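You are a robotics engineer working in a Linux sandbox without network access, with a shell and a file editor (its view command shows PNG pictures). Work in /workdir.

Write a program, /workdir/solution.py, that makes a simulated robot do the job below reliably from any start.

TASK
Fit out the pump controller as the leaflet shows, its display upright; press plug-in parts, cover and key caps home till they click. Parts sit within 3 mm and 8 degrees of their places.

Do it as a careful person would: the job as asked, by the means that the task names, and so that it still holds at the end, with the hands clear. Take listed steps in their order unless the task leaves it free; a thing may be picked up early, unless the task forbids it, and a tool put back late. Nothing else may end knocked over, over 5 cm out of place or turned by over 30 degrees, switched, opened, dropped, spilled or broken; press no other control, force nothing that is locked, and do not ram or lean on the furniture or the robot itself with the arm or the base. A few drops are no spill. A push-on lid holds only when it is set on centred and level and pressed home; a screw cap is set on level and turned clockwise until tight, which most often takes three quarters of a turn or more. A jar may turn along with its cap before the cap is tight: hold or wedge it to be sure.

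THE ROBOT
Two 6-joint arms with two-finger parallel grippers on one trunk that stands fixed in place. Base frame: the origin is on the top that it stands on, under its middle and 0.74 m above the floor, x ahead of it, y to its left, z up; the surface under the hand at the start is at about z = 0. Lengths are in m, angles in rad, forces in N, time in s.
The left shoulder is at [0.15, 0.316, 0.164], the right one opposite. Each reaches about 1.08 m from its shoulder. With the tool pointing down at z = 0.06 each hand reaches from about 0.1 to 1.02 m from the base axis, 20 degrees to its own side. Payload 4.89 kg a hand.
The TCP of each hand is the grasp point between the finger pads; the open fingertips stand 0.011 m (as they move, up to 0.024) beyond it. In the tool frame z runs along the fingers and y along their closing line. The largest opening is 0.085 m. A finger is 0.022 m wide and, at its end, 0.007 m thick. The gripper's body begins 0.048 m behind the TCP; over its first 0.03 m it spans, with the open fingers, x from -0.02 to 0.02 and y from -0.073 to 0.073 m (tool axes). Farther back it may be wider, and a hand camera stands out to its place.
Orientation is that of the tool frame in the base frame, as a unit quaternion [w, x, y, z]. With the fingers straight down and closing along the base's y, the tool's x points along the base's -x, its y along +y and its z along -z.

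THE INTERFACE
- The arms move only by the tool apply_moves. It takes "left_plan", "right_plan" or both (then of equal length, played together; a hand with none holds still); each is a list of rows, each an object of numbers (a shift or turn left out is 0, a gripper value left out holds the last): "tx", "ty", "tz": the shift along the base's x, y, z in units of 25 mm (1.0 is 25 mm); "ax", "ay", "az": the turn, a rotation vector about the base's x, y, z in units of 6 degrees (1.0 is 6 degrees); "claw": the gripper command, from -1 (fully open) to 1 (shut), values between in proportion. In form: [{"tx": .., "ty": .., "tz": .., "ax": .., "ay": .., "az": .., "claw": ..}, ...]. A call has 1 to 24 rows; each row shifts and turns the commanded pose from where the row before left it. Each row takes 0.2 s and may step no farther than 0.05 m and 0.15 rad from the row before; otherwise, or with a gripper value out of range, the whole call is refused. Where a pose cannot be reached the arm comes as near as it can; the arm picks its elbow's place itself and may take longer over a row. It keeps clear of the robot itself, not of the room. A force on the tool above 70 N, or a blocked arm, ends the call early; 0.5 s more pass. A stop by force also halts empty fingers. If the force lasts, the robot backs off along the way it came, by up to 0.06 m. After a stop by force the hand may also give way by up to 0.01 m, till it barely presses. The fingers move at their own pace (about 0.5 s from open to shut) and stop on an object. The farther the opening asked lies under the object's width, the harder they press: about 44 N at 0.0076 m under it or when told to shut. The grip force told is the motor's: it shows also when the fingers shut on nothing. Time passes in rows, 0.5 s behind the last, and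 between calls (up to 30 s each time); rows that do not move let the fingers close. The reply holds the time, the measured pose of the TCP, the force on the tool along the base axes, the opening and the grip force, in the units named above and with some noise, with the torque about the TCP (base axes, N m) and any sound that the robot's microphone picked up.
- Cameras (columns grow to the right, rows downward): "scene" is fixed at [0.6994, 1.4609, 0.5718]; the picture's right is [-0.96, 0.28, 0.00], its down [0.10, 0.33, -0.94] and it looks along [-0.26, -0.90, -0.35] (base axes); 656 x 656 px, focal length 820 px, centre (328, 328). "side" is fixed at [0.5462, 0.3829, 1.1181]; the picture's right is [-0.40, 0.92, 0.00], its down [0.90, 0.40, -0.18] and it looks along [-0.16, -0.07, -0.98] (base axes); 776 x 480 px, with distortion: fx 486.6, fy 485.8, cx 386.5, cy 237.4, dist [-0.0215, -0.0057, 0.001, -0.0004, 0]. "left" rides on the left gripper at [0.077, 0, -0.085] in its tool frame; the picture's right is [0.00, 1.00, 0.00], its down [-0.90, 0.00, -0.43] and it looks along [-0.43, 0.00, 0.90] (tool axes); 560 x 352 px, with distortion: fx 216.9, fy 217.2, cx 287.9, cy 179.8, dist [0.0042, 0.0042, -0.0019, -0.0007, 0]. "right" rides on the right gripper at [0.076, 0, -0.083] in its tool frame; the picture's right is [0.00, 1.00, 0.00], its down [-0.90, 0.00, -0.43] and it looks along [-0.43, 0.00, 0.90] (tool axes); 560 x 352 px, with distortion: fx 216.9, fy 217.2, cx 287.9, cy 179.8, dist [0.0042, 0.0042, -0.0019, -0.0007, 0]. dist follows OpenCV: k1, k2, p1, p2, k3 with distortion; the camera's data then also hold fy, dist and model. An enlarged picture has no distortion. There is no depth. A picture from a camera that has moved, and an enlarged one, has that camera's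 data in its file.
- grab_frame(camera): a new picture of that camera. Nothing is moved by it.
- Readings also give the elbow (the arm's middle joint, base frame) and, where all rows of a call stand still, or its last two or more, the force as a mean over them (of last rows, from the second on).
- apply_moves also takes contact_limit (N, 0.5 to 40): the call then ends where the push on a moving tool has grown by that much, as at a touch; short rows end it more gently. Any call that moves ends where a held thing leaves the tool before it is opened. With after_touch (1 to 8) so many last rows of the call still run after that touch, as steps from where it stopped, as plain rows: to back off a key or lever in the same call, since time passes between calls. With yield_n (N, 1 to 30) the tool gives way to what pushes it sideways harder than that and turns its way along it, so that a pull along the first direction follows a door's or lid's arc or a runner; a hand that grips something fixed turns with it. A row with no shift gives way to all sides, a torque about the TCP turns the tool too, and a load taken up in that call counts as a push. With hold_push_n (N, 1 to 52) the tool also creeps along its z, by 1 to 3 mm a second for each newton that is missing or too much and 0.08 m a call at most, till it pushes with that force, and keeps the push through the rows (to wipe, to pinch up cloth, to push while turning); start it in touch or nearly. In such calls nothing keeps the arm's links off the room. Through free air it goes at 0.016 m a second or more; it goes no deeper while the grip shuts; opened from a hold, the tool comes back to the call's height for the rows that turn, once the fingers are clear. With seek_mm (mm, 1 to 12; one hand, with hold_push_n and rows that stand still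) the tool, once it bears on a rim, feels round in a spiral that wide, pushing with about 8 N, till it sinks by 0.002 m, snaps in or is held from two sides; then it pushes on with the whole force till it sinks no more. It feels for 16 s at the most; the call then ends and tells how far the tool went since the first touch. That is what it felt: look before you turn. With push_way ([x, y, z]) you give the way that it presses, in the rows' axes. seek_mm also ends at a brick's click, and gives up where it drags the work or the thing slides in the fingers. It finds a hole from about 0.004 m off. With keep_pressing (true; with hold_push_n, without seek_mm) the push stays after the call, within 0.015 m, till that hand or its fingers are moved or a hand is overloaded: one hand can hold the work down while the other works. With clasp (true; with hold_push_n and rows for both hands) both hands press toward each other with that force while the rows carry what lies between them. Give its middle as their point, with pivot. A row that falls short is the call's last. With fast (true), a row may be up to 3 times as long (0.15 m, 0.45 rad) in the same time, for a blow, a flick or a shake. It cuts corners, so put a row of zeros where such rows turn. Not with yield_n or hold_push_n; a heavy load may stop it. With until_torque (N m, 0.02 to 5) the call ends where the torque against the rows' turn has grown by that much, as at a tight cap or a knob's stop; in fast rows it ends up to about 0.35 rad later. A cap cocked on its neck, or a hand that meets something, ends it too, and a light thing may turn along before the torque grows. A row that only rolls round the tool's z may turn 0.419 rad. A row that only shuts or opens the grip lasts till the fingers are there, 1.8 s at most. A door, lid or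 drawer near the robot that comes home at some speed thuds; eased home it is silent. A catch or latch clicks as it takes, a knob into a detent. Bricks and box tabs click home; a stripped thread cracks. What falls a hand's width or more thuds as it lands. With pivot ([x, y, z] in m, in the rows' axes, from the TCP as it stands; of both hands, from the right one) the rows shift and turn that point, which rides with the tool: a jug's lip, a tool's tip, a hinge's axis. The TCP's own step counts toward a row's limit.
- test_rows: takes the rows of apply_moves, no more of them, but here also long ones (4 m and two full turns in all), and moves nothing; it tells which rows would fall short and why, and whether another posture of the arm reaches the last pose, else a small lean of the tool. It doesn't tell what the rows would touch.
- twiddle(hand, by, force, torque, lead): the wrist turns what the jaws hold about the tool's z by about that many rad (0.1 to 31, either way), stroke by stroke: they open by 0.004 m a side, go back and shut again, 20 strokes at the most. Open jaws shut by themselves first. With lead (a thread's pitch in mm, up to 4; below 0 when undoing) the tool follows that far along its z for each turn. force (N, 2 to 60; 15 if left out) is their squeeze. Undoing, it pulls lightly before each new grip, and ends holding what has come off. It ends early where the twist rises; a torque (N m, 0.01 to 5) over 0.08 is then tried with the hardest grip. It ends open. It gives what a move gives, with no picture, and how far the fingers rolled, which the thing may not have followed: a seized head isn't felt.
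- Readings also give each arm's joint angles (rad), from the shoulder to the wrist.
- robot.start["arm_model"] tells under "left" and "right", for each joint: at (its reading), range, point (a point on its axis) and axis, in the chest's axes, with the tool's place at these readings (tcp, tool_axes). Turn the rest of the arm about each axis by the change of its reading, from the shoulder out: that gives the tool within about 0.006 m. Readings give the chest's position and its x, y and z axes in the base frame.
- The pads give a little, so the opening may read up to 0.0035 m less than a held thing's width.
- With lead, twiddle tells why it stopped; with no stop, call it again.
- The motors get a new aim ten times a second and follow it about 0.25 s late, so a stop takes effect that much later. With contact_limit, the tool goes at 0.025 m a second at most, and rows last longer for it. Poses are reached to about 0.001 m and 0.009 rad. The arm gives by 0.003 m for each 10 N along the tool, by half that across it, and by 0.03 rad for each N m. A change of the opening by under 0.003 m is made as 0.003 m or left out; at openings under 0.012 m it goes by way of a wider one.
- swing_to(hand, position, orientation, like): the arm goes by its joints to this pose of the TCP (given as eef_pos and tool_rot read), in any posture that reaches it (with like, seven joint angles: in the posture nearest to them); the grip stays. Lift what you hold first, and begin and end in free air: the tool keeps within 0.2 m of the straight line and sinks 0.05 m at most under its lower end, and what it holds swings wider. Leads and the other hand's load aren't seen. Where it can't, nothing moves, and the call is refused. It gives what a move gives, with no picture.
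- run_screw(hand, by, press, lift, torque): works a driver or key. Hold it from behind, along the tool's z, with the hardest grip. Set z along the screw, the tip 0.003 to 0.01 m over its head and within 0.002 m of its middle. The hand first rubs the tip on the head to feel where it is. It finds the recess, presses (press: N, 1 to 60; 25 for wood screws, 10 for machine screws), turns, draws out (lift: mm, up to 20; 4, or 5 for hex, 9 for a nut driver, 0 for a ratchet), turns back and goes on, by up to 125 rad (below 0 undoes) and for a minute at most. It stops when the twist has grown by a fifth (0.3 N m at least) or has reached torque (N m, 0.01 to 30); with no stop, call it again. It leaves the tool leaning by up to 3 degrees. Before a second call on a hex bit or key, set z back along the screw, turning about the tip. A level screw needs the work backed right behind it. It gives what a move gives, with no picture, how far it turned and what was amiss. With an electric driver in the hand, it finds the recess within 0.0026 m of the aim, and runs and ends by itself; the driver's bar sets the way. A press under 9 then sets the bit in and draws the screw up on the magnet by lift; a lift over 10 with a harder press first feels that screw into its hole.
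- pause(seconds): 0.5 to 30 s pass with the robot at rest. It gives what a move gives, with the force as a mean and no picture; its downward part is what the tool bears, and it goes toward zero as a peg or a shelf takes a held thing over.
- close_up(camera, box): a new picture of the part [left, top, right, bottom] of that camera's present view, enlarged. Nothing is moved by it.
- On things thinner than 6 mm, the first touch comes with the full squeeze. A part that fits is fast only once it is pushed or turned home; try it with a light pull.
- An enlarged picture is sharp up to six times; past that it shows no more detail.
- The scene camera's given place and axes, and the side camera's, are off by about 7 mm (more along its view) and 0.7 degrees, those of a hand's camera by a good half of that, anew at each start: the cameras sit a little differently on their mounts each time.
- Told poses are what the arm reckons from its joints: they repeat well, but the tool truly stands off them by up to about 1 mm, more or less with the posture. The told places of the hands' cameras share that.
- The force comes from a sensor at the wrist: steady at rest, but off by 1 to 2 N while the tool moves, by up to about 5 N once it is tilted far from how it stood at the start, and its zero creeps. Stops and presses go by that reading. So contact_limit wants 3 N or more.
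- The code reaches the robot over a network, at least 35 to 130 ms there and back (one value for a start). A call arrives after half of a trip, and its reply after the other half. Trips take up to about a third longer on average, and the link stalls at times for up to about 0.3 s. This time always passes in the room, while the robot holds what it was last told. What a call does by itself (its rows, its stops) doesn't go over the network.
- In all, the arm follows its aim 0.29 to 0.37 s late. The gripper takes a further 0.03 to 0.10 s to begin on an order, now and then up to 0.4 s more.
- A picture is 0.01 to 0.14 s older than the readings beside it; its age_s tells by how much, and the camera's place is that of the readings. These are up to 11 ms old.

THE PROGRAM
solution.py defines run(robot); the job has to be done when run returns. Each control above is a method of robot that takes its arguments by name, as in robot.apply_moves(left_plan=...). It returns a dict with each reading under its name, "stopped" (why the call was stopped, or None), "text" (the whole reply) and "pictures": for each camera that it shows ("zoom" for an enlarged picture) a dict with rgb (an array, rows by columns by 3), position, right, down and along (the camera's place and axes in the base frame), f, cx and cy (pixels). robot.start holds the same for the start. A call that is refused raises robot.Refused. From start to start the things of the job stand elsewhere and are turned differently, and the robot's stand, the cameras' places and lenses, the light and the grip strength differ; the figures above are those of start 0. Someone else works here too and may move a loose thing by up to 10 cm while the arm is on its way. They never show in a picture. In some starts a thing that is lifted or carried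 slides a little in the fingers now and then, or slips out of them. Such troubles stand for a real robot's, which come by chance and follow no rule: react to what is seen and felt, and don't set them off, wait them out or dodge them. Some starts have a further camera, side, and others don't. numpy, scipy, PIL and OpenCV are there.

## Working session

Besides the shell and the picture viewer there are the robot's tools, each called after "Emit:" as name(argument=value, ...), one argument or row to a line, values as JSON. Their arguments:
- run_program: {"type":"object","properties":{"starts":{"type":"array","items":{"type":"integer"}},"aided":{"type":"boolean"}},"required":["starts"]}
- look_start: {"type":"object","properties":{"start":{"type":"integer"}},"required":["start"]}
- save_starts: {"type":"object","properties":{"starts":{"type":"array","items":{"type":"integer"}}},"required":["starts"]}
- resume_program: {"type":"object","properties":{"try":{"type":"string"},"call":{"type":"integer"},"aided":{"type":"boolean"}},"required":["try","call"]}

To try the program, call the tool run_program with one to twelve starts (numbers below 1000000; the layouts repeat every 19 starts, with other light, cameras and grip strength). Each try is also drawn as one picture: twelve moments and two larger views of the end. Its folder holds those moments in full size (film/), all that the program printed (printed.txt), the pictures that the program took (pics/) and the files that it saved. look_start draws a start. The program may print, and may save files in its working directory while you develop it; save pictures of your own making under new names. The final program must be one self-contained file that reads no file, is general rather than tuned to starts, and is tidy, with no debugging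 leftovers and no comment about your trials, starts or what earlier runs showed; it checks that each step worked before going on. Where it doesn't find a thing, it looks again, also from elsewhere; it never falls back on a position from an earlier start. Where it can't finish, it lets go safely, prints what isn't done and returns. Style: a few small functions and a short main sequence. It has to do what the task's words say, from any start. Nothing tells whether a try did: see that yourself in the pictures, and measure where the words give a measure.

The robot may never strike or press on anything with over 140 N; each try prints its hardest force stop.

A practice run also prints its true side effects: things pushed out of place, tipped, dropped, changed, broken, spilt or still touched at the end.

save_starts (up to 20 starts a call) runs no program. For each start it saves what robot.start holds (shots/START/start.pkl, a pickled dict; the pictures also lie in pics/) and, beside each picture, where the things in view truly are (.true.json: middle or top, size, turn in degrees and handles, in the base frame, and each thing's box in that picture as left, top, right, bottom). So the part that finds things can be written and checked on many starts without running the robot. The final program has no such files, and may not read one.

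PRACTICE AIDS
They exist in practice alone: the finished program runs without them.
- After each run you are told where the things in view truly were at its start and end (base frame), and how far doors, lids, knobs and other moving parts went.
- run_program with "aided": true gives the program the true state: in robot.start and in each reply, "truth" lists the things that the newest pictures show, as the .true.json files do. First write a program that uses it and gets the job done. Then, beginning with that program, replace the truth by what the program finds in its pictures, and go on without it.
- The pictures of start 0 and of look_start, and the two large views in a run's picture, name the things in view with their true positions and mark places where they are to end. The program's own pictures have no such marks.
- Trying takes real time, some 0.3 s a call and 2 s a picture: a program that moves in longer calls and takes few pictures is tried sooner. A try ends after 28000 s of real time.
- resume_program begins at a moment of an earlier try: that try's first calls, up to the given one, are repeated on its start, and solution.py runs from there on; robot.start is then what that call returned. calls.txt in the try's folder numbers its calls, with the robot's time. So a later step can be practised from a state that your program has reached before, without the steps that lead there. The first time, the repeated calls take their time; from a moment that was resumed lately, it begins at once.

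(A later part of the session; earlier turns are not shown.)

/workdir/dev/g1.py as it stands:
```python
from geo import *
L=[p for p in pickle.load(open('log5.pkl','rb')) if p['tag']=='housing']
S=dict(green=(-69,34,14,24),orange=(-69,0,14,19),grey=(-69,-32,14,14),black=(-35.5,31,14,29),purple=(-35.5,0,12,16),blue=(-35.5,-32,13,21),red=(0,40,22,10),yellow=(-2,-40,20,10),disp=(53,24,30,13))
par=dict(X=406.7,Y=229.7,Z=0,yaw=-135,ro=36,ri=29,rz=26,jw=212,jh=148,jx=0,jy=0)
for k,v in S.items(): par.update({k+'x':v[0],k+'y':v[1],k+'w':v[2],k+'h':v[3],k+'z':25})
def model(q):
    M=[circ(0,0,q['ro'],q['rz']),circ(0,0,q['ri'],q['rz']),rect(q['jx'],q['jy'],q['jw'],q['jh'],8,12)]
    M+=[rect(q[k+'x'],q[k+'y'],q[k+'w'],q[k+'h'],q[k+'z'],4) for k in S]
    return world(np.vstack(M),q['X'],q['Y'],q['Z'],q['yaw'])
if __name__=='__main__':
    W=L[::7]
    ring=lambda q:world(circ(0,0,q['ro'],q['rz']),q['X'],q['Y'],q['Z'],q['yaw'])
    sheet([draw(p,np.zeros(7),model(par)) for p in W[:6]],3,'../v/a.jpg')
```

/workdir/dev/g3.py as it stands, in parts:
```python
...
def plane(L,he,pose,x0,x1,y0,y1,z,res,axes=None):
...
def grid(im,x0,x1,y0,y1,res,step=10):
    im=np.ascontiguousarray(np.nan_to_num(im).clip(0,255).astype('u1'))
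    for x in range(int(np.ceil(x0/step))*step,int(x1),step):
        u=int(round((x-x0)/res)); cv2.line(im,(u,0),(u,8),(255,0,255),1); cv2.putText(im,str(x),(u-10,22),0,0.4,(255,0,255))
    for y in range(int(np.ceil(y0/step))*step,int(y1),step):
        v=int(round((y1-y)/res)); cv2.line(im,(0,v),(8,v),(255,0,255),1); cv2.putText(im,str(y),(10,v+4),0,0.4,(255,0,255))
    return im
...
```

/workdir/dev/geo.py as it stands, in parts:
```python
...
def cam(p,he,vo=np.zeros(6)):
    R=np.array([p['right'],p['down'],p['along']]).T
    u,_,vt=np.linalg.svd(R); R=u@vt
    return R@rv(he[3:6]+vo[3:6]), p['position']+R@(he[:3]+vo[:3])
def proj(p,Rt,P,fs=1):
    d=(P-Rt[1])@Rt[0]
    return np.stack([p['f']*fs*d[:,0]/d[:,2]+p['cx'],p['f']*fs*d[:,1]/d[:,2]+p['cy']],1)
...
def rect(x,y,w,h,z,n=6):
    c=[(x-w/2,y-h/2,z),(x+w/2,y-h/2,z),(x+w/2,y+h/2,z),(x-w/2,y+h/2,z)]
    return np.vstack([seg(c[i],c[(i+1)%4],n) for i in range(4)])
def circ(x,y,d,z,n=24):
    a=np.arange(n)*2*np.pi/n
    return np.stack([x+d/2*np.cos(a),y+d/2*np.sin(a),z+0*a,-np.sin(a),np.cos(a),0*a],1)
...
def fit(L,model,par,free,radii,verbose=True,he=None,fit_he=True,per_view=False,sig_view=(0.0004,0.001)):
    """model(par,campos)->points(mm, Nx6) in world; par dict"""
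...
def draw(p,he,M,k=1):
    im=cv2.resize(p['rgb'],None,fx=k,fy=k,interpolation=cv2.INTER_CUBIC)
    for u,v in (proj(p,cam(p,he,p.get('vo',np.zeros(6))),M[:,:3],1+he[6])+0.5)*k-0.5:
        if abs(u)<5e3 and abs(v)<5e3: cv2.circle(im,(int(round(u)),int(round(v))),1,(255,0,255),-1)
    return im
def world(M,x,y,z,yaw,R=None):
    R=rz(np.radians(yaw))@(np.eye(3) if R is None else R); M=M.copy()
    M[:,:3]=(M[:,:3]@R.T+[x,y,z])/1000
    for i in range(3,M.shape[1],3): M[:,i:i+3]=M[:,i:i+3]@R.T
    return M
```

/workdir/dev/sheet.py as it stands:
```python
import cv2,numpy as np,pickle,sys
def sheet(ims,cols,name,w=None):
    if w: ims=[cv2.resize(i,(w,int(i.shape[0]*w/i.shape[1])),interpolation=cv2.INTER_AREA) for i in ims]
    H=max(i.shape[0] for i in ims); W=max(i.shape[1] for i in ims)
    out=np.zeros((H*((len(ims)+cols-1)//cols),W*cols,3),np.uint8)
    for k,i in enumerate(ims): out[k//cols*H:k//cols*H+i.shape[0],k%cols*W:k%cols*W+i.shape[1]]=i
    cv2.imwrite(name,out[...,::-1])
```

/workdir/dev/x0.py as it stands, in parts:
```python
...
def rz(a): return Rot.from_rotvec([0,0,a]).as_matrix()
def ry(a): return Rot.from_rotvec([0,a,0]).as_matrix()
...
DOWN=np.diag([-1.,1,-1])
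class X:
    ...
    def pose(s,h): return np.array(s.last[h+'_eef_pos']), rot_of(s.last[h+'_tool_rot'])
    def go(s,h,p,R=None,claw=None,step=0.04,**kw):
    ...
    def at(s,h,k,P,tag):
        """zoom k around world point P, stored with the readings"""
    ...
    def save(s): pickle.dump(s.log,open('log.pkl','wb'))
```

View /workdir/v/a.jpg

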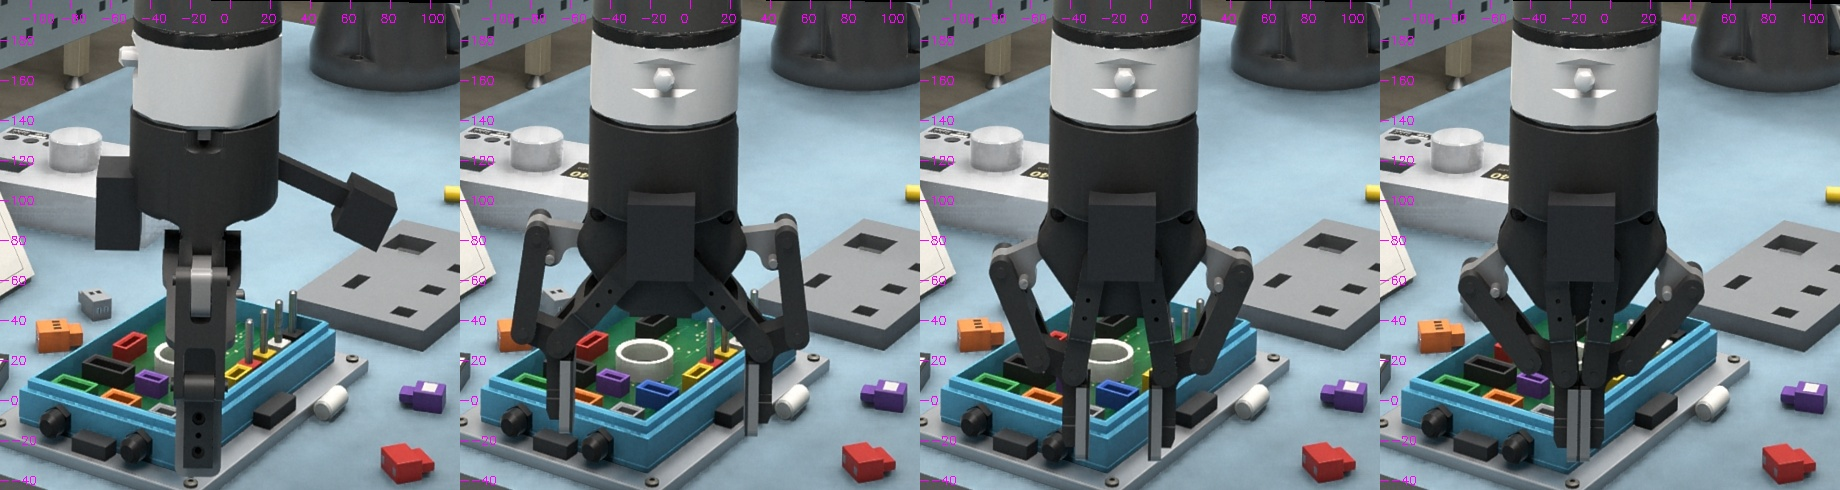

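View /workdir/v/b.jpg

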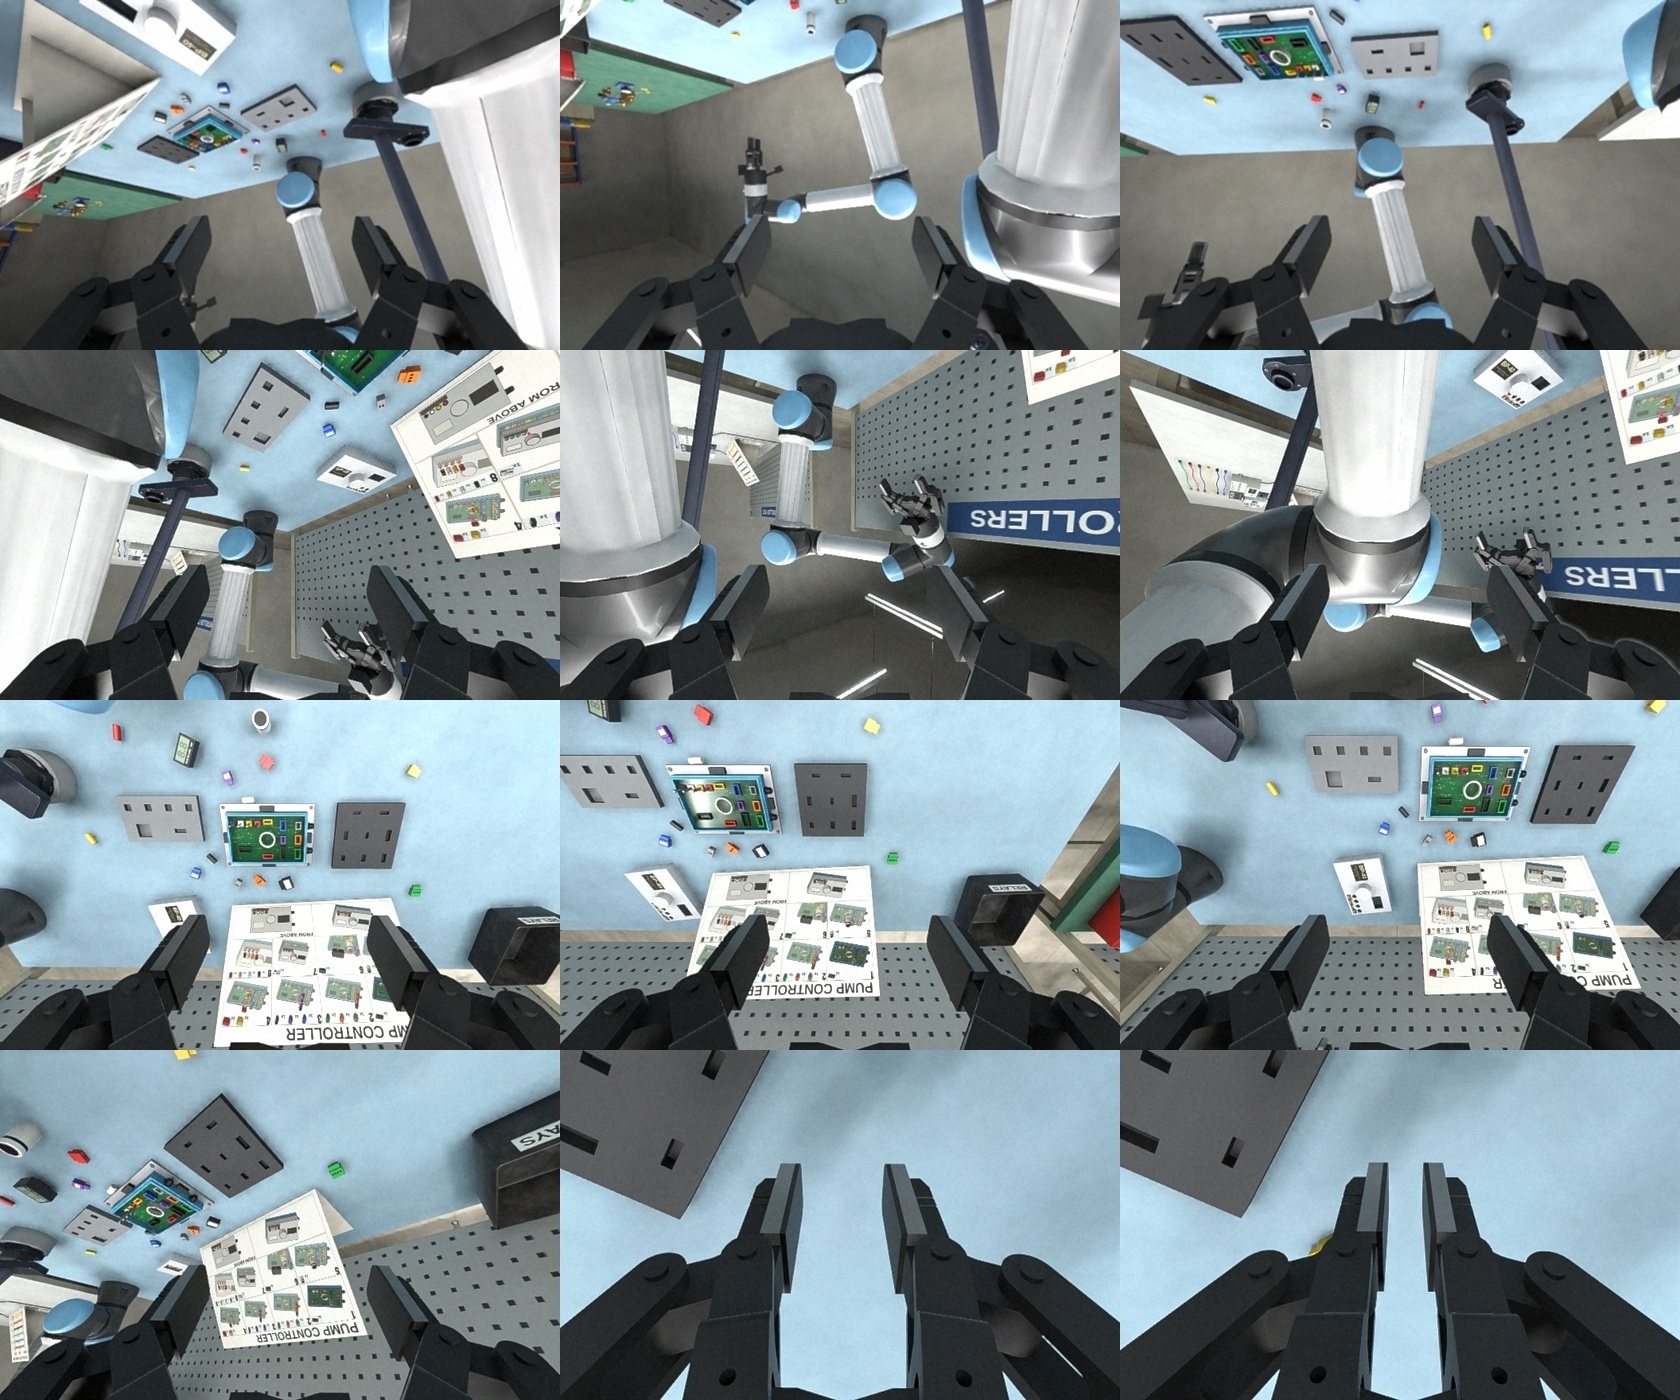

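```bash
cd /workdir
cat dev/x0.py > solution.py; cat >> solution.py <<'E'
def tip(w): return (11+np.sqrt(57.5**2-(w/2-5.7)**2)-44)/1000
def run(robot):
    x=X(robot); D=np.radians; x.log=[]; h='left'
    def show(tag):
        r=x.last; print(tag,r['t'],r['left_eef_pos'],r['left_ft_force'],r['left_width'],r['left_grasp_force'],r['stopped'],{k:v for k,v in r.items() if not k.startswith(('left','right','chest')) and k not in('t','text','pictures','stopped')})
    def scene(P,tag,k=6):
        c=robot.start['pictures']['scene']; d=np.array(P)-c['position']
        u=c['f']*(d@c['right'])/(d@c['along'])+c['cx']; v=c['f']*(d@c['down'])/(d@c['along'])+c['cy']; s=328/k
        pic=robot.close_up(camera='scene',box=[int(u-s),int(v-s),int(u+s),int(v+s)])['pictures']['zoom']
        pic['tag']=tag; pic['read']={}; x.log.append(pic)
    claw=lambda w:1-w/42.5
    x.go('right',[0.3,-0.35,0.35])
    # how the arm settles
    p=np.array([0.5,0.5,0.1]); x.go(h,p,DOWN)
    for d in [0,0,0.3,0.3,0.3,0.3,-0.3,-0.3,-0.3,-0.3,-0.3,0,5,-5,5,-5]:
        x.last=robot.apply_moves(left_plan=[{'tx':d/25}]); q,S=x.pose(h); print(d,np.round((q-p)*1e3,1),np.round(Rot.from_matrix(S@DOWN.T).as_rotvec()*1e3))
    u=np.array([np.cos(D(199.9)),np.sin(D(199.9)),0]); foot=np.array([0.524,0.540,0])-0.0125*u
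    R=rz(D(19.9))@ry(-D(35))@DOWN; F=foot+0.0125*u+[0,0,0.0083]; P=F-tip(18)*R[:,2]
    x.go(h,P-0.04*R[:,2],R,claw=claw(30)); x.at(h,4,F,'a')
    x.go(h,P,R,contact_limit=5); show('down'); scene(F,'s')
    x.last=robot.apply_moves(left_plan=[{'claw':1}]); show('shut'); x.at(h,4,F,'a')
    x.go(h,P+[0,0,0.04]); show('up')
    R2=rz(D(19.9))@ry(D(55))@DOWN; F2=np.array([0.524,0.54,0.0125]); P2=F2-tip(18)*R2[:,2]
    x.go(h,P2+[0,0,0.03],R2); x.go(h,P2+[0,0,0.005],R2); show('over'); x.at(h,4,F2,'a')
    x.go(h,P2-[0,0,0.003],R2,step=0.001,contact_limit=3); show('touch'); scene(F2,'s')
    x.last=robot.apply_moves(left_plan=[{'claw':claw(30)}]); show('open')
    x.go(h,x.pose(h)[0]-0.04*R2[:,2]); scene(F2,'s'); x.at(h,4,F2,'a')
    c=F2-0.0023*u*-1; c[2]=0
    for sgn in (1,):
        R3=rz(D(19.9+90-180))@DOWN
        x.go(h,[c[0],c[1],0.09],R3,claw=claw(24)); x.at(h,4,F2,'a')
        x.go(h,[c[0],c[1],0.013+tip(12)],R3,contact_limit=5); show('down'); x.at(h,4,F2,'a')
        x.last=robot.apply_moves(left_plan=[{'claw':1}]); show('shut'); x.at(h,4,F2,'a')
    x.go(h,[c[0],c[1],0.11]);x.at(h,4,[c[0],c[1],0.085],'a')
    S=np.array([0.4066,0.2303,0])+rz(D(-135))@[-0.002,-0.03955,0]; R4=rz(D(-135))@DOWN
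    z=0.030+0.013+tip(12)
    x.go(h,S+[0,0,0.11],R4); x.go(h,S+[0,0,z+0.005],R4); show('above'); x.at(h,4,S+[0,0,0.035],'a')
    x.go(h,S+[0,0,z-0.012],R4,step=0.001,contact_limit=5); show('touch'); x.at(h,4,S+[0,0,0.035],'a')
    x.last=robot.apply_moves(left_plan=[{}]*10,hold_push_n=30,seek_mm=3); show('seek'); print(x.last['text'][-600:]); x.at(h,4,S+[0,0,0.035],'a')
    x.last=robot.apply_moves(left_plan=[{'claw':claw(20)}]); show('open')
    x.go(h,S+[0,0,0.11],R4); x.at(h,4,S+[0,0,0.035],'a')
    x.save()
E
```

```text
(no output)
```

Emit:
run_program(
  starts=[0],
)

```text
start 0: the program ran to its end; ended at 58 s after 52 calls; force stops 0; side effects: none; picture: runs/007_start0/film.png
truly, at the start (base frame, m): white capacitor middle [0.253, 0.381, 0.028], turned -47.0 degrees; green terminal plug middle [0.769, 0.397, 0.007], turned 135.0 degrees; orange terminal plug middle [0.466, 0.133, 0.007], turned 178.0 degrees; grey terminal plug middle [0.435, 0.084, 0.007], turned -76.0 degrees; black relay middle [0.521, 0.174, 0.007], turned -114.0 degrees; purple flow module middle [0.264, 0.261, 0.006], turned -29.0 degrees; blue relay middle [0.342, 0.036, 0.007], turned 111.0 degrees; red fuse middle [0.299, 0.34, 0.006], turned 97.0 degrees; yellow fuse middle [0.524, 0.54, 0.006], turned -71.0 degrees; display module middle [0.179, 0.245, 0.017], turned 109.0 degrees; controller cover middle [0.413, -0.12, 0.027], turned -37.0 degrees; red key cap middle [0.061, 0.172, 0.006], turned 121.0 degrees; yellow key cap middle [0.118, -0.066, 0.006], turned -21.0 degrees; white key cap middle [0.321, 0.259, 0.006], turned 138.0 degrees; black key cap middle [0.346, 0.095, 0.006], turned 175.0 degrees; controller housing middle [0.412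, 0.235, 0.03], turned -135.0 degrees
truly, at the end (base frame, m): white capacitor middle [0.253, 0.381, 0.028], turned -47.0 degrees; green terminal plug middle [0.769, 0.397, 0.007], turned 135.0 degrees; orange terminal plug middle [0.466, 0.133, 0.007], turned 178.0 degrees; grey terminal plug middle [0.435, 0.084, 0.007], turned -76.0 degrees; black relay middle [0.521, 0.174, 0.007], turned -114.0 degrees; purple flow module middle [0.264, 0.261, 0.006], turned -29.0 degrees; blue relay middle [0.342, 0.036, 0.007], turned 111.0 degrees; red fuse middle [0.299, 0.34, 0.006], turned 97.0 degrees; yellow fuse middle [0.381, 0.26, 0.033], turned -135.0 degrees; display module middle [0.179, 0.245, 0.017], turned 109.0 degrees; controller cover middle [0.413, -0.12, 0.027], turned -37.0 degrees; red key cap middle [0.061, 0.172, 0.006], turned 121.0 degrees; yellow key cap middle [0.118, -0.066, 0.006], turned -21.0 degrees; white key cap middle [0.321, 0.259, 0.006], turned 138.0 degrees; black key cap middle [0.346, 0.095, 0.006], turned 175.0 degrees; controller housing middle [0.412, 0.236, 0.03], turned -135.0 degrees
ne {}
stopped stopped in row 8 (left hand): the force on the tool changed by as much as was asked; the commanded pose now lies on the row's line, as far along as the tool got
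touch 33.3 [0.5432, 0.5474, 0.0266] [-1.8, -2.0, 4.5] 0.0179 43.9 stopped in row 8 (left hand): the force on the tool changed by as much as was asked; the commanded pose now lies on the row's line, as far along as the tool got {'stopped in row 8 (left hand)': "the force on the tool changed by as much as was asked; the commanded pose now lies on the row's line, as far along as the tool got"}
open 34.6 [0.5431, 0.5474, 0.0267] [-2.0, -1.9, 3.8] 0.0296 0.0 None {}
down 42.1 [0.5218, 0.5385, 0.0373] [0.7, 0.0, 0.0] 0.0236 0.1 None {}
shut 43.4 [0.5218, 0.5385, 0.0372] [0.9, 0.1, 0.0] 0.0122 44.4 None {}
above 48.3 [0.3803, 0.26, 0.0734] [0.3, -0.2, -0.6] 0.0122 43.7 None {}
stopped stopped in row 10 (left hand): the force on the tool changed by as much as was asked; the commanded pose now lies on the row's line, as far along as the tool got
touch 50.9 [0.3808, 0.2597, 0.0668] [0.7, 0.3, 0.2] 0.0122 43.7 stopped in row 10 (left hand): the force on the tool changed by as much as was asked; the commanded pose now lies on the row's line, as far along as the tool got {'stopped in row 10 (left hand)': "the force on the tool changed by as much as was asked; the commanded pose now lies on the row's line, as far along as the tool got"}
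seek 55.5 [0.3808, 0.2587, 0.0579] [-0.4, -0.6, 1.5] 0.0122 43.6 stopped in row 10 (left hand): it sank and bears again, or is held from two sides; the commanded pose is now the measured one {'the left tool went since the first touch': [0.0003, -0.0009, -0.0084], 'heard': 'snap', 'stopped in row 10 (left hand)': 'it sank and bears again, or is held from two sides; the commanded pose is now the measured one'}
_mean force: [-0.2, 0.22, -0.48]
right_moment: [-0.03, 0.03, 0.0]
right_width: 0.0851
right_grasp_force: 0.1
right_joint angles: [-0.279, -0.684, 0.0, 2.002, 1.318, 1.571, -0.281]
right_elbow: [-0.1962, -0.3389, 0.494]
left joints allow a turn about the tool's z of: [0.698, -5.236]
the left tool went since the first touch: [0.0003, -0.0009, -0.0084]
chest position: [-0.0001, -0.0, 0.1641]
chest axes: [[1.0, -0.0001, 0.0], [0.0001, 1.0, 0.0], [0.0, 0.0, 1.0]]
heard: snap
stopped in row 10 (left hand): it sank and bears again, or is held from two sides; the commanded pose is now the measured one
open 56.8 [0.3809, 0.2587, 0.058] [0.2, 0.1, 0.4] 0.0198 0.1 None {}
```

```bash
cd /workdir/dev; head -22 ../runs/007_start0/printed.txt | cut -c1-200; cp ../runs/007_start0/log.pkl log7.pkl; python3 -c "
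from sheet import *
L=pickle.load(open('log7.pkl','rb'))
sheet([p['rgb'][:,105:455] if p['tag']=='a' else cv2.resize(p['rgb'],(350,350),interpolation=cv2.INTER_AREA) for p in L],5,'../v/a.jpg')"
```

```text
0 [-0.1 -0.2  0.3] [ 0. -2.  0.]
0 [-0.1 -0.2  0.3] [ 0. -2.  0.]
0.3 [-0.1 -0.2  0.3] [ 0. -2.  0.]
0.3 [ 1.  -0.3  0.3] [ 0. -2.  0.]
0.3 [ 1.1 -0.3  0.4] [ 0. -2.  0.]
0.3 [ 1.  -0.3  0.3] [ 0. -2.  0.]
-0.3 [ 1.  -0.3  0.3] [ 0. -2.  0.]
-0.3 [ 1.  -0.3  0.4] [ 0. -2.  0.]
-0.3 [ 1.  -0.3  0.4] [ 0. -2.  0.]
-0.3 [-0.1 -0.2  0.4] [ 0. -2.  0.]
-0.3 [-0.1 -0.2  0.3] [ 0. -2.  0.]
0 [-0.1 -0.2  0.3] [ 0. -2.  0.]
5 [5.1 0.4 0.1] [0. 0. 0.]
-5 [0.5 0.3 0. ] [ 0. -2.  0.]
5 [ 5.2  0.3 -0.2] [0. 0. 0.]
-5 [ 0.6  0.1 -0.1] [ 0. -2.  0.]
down 24.5 [0.5106, 0.5356, 0.0283] [0.9, 1.8, -2.9] 0.0304 0.1 None {}
shut 25.8 [0.5105, 0.5357, 0.0283] [0.8, 1.6, -3.0] 0.0179 44.2 None {}
up 26.9 [0.5107, 0.5347, 0.0682] [1.1, 1.5, -3.6] 0.0179 43.6 None {}
over 31.0 [0.5431, 0.547, 0.0313] [-2.0, -2.0, 4.1] 0.0179 44.4 None {}
stopped stopped in row 8 (left hand): the force on the tool changed by as much as was asked; the commanded pose now lies on the row's line, as far along as the tool got
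touch 33.3 [0.5432, 0.5474, 0.0266] [-1.8, -2.0, 4.5] 0.0179 43.9 stopped in row 8 (left hand): the force on the tool changed by as much as was asked; the commanded pose now lies on the row's line, as
```

View /workdir/v/a.jpg

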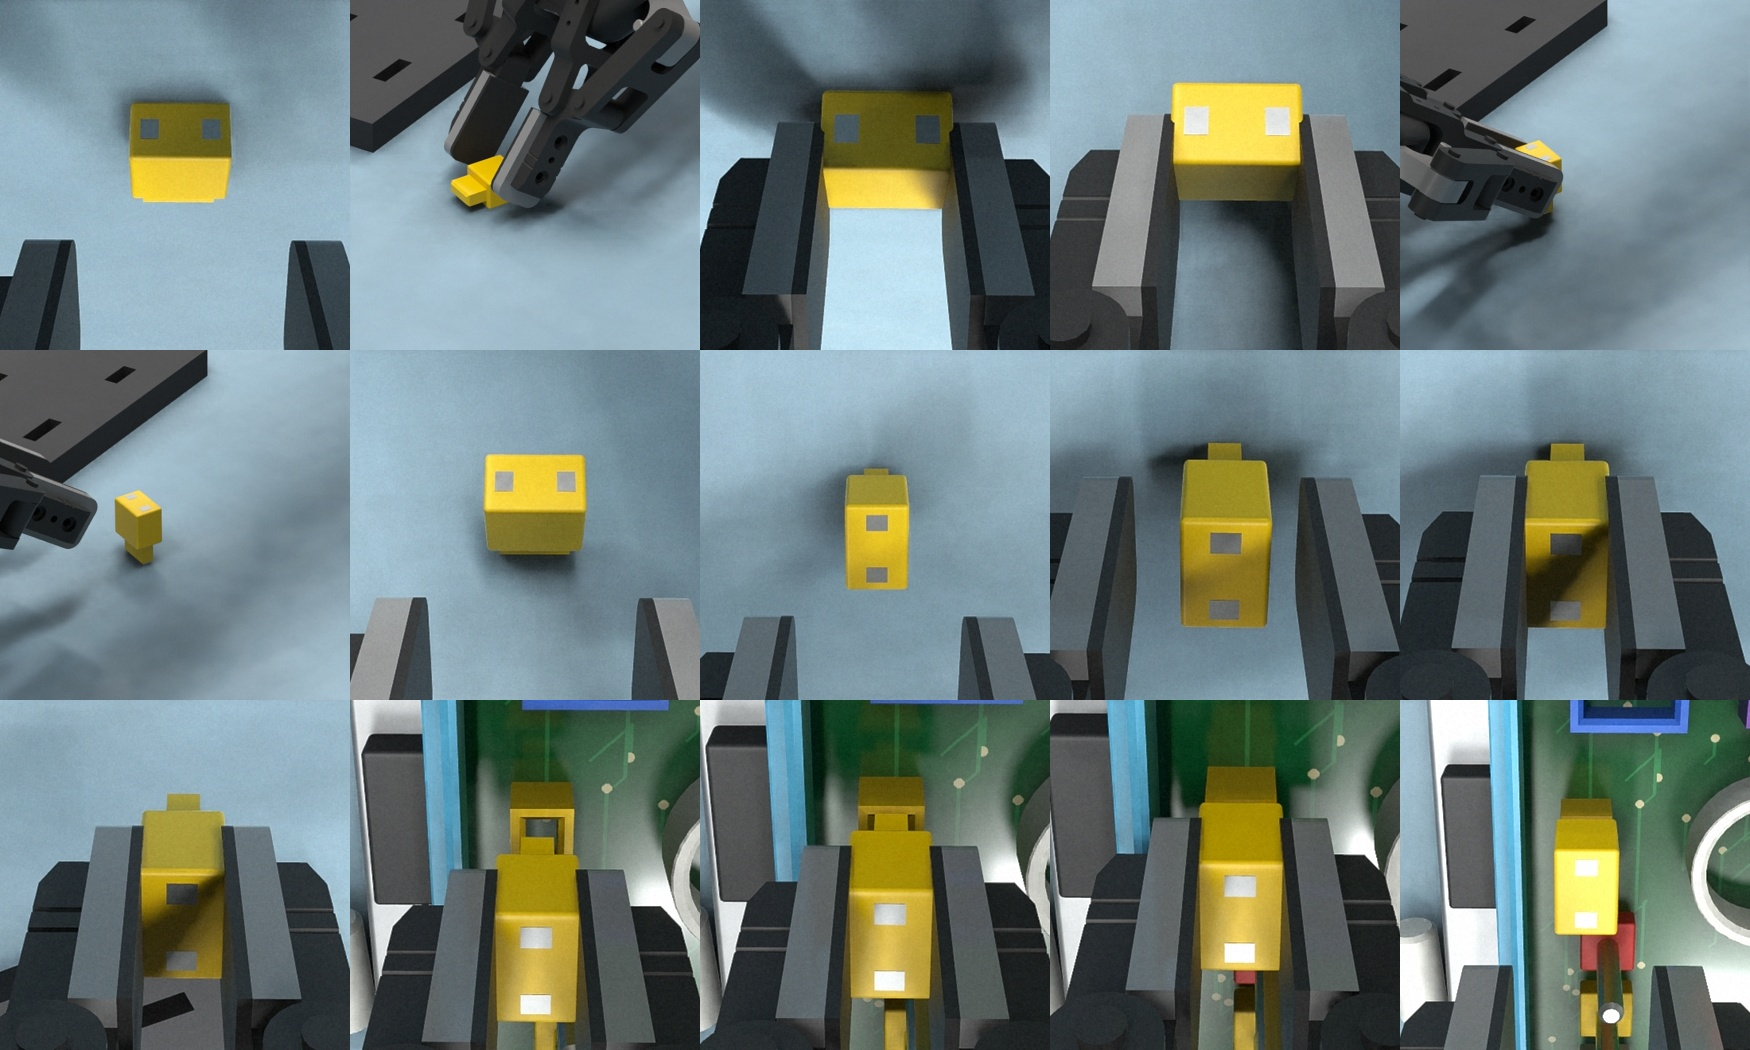

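```bash
cd /workdir/dev
cat > g7.py <<'E'
from g3 import *
A=pickle.load(open('log5.pkl','rb'))
def mean(L,pose,*a):
    s=0;n=0
    for p in L:
        i=plane([p],he,pose,*a)[0]; ok=np.isfinite(i); s=s+np.where(ok,i,0); n=n+ok
    return s/np.maximum(n,1)
def show(tag,pose,b,z,res,idx=None,step=10):
    L=[p for p in A if p['tag']==tag]
    if idx is not None: L=[L[i] for i in idx]
    return grid(mean(L,pose,*b,z,res),*b,res,step)
if __name__=='__main__':
  sheet([show('blackholder',(566,389,0,-135),(-90,90,-90,90),15,0.3),show('greyholder',(212,92,0,-135),(-100,100,-70,70),15,0.3),show('cover',(413,-120,0,-37),(-100,100,-70,70),27,0.3,[0,1]),
  show('cover',(413,-120,0,-37),(-100,100,-70,70),54,0.3,[0,1]),show('display',(179,245,0,109),(-35,35,-25,25),34,0.11,[0],5),show('cap',(253,381,0,109),(-25,25,-25,25),56,0.11,[0,1],5)],3,'../v/a.jpg')
E
python3 g7.py
```

```text
(no output)
```

View /workdir/v/a.jpg

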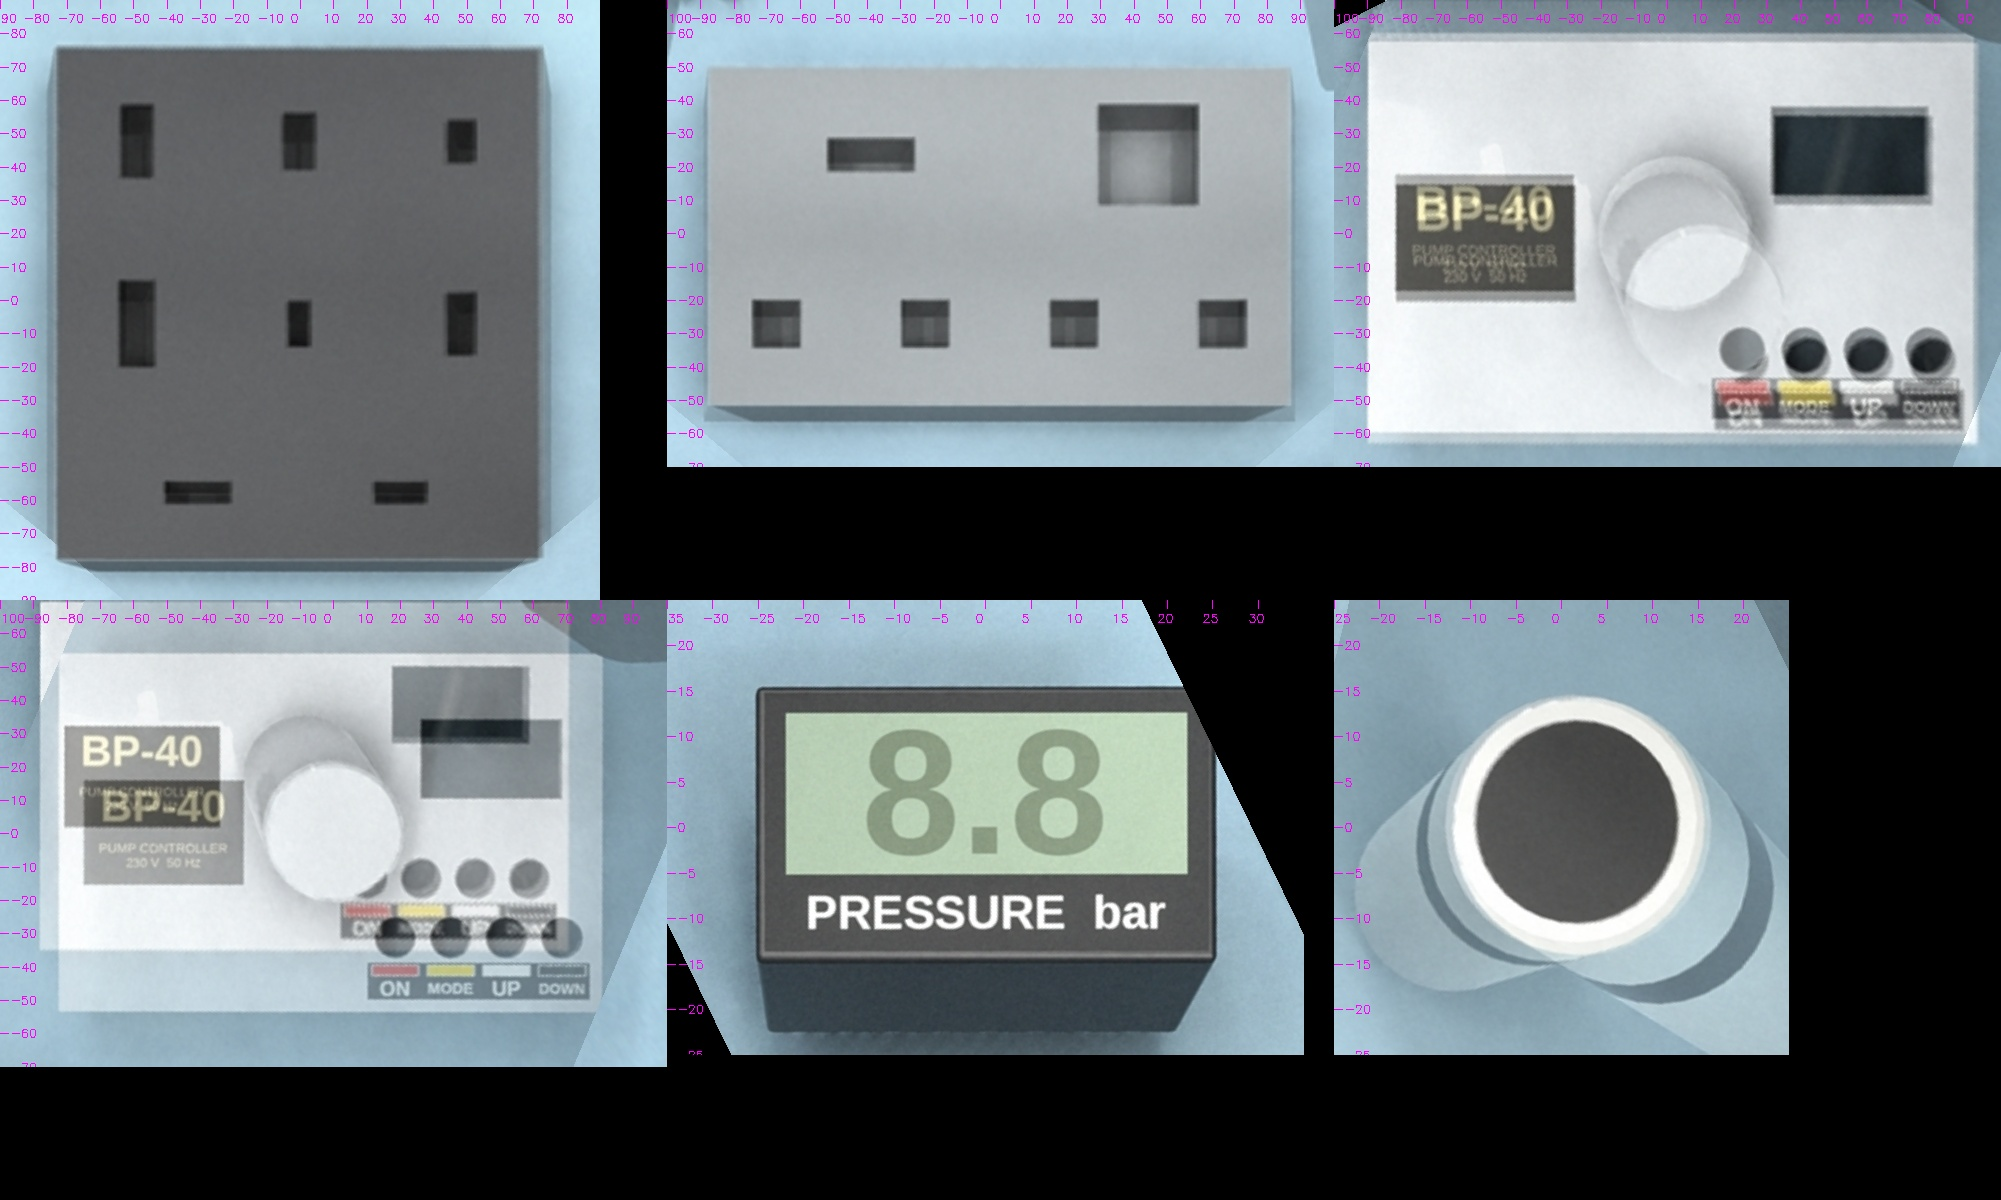

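```bash
cd /workdir/dev; cat > g8.py <<'E'
from geo import *
A=pickle.load(open('log5.pkl','rb')); _,he,_=pickle.load(open('fit2.pkl','rb'))
L=[p for p in A if p['tag']=='cover']
def model(q):
    z=q['z']
    M=[rect(0,0,176,116,z,14),circ(0,0,q['d'],q['dz']),rect(q['wx'],q['wy'],q['ww'],q['wh'],z),rect(q['lx'],q['ly'],q['lw'],q['lh'],z),rect(q['kx'],q['ky'],q['kw'],q['kh'],z)]
    M+=[circ(q['hx']+i*q['hs'],q['hy'],q['hd'],z,10) for i in range(4)]
    return world(np.vstack(M),q['X'],q['Y'],0,q['yaw'])
q=dict(X=413,Y=-120,yaw=-37,z=34,d=40,dz=54,wx=52.6,wy=24,ww=45,wh=25,lx=-53,ly=0,lw=52,lh=34,kx=48.7,ky=-49,kw=73,kh=12,hx=21.3,hs=18.25,hy=-34.5,hd=13)
q,_,_=fit(L,model,q,['X','Y','z','dz','yaw'],[3,2],False,he,False,True)
q,_,_=fit(L,model,q,list(q),[2,1.5,1],False,he,False,True); print({a:round(float(b),1) for a,b in q.items()})
ims=[draw(p,he,model(q)) for p in L]
B=pickle.load(open('log6.pkl','rb'))
def wire(p,he,segs,col):
    im=p['rgb'].copy(); Rt=cam(p,he)
    for a,b in segs:
        P=np.linspace(a,b,30)/1000; ok=((P-Rt[1])@Rt[0])[:,2]>0.02
        cv2.polylines(im,[proj(p,Rt,P[ok]).round().astype('i4')],False,col,1)
    return im
def leaf(W=420,D=193,H=265,top=50):
    c=np.array([[-W/2,-D/2,0],[W/2,-D/2,0],[W/2,top,H],[-W/2,top,H]])@rz(np.radians(-132)).T+[678,118,0]
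    return [(c[i],c[(i+1)%4]) for i in range(4)]
Hs=lambda P:np.array(P,float)@rz(np.radians(-135)).T+[406.6,230.3,0]
wall=[(Hs([-600,400,0]),Hs([700,400,0])),(Hs([-600,450,0]),Hs([700,450,0])),(Hs([-600,450,300]),Hs([700,450,300]))]
mast=[(np.array([0,0,0.]),np.array([0,0,900.]))]+[(np.array([-50,0,z]),np.array([50,0,z])) for z in (0,100,300,600)]+[(np.array([0,-50,z]),np.array([0,50,z])) for z in (0,100,300,600)]
ims+=[wire(p,he,leaf()+wall+mast,(255,0,255)) for p in [[p for p in B if p['tag'] in('pole','room')][i] for i in (0,2,3,4,6,9)]]
sheet(ims,3,'../v/a.jpg')
E
python3 g8.py
```

```text
{'X': 412.2, 'Y': -118.3, 'yaw': -37.1, 'z': 35.2, 'd': 40.7, 'dz': 56.3, 'wx': 52.0, 'wy': 23.9, 'ww': 45.5, 'wh': 25.5, 'lx': -53.9, 'ly': -0.1, 'lw': 51.8, 'lh': 33.7, 'kx': 48.0, 'ky': -47.9, 'kw': 71.8, 'kh': 12.0, 'hx': 21.0, 'hs': 18.0, 'hy': -33.9, 'hd': 12.8}
```

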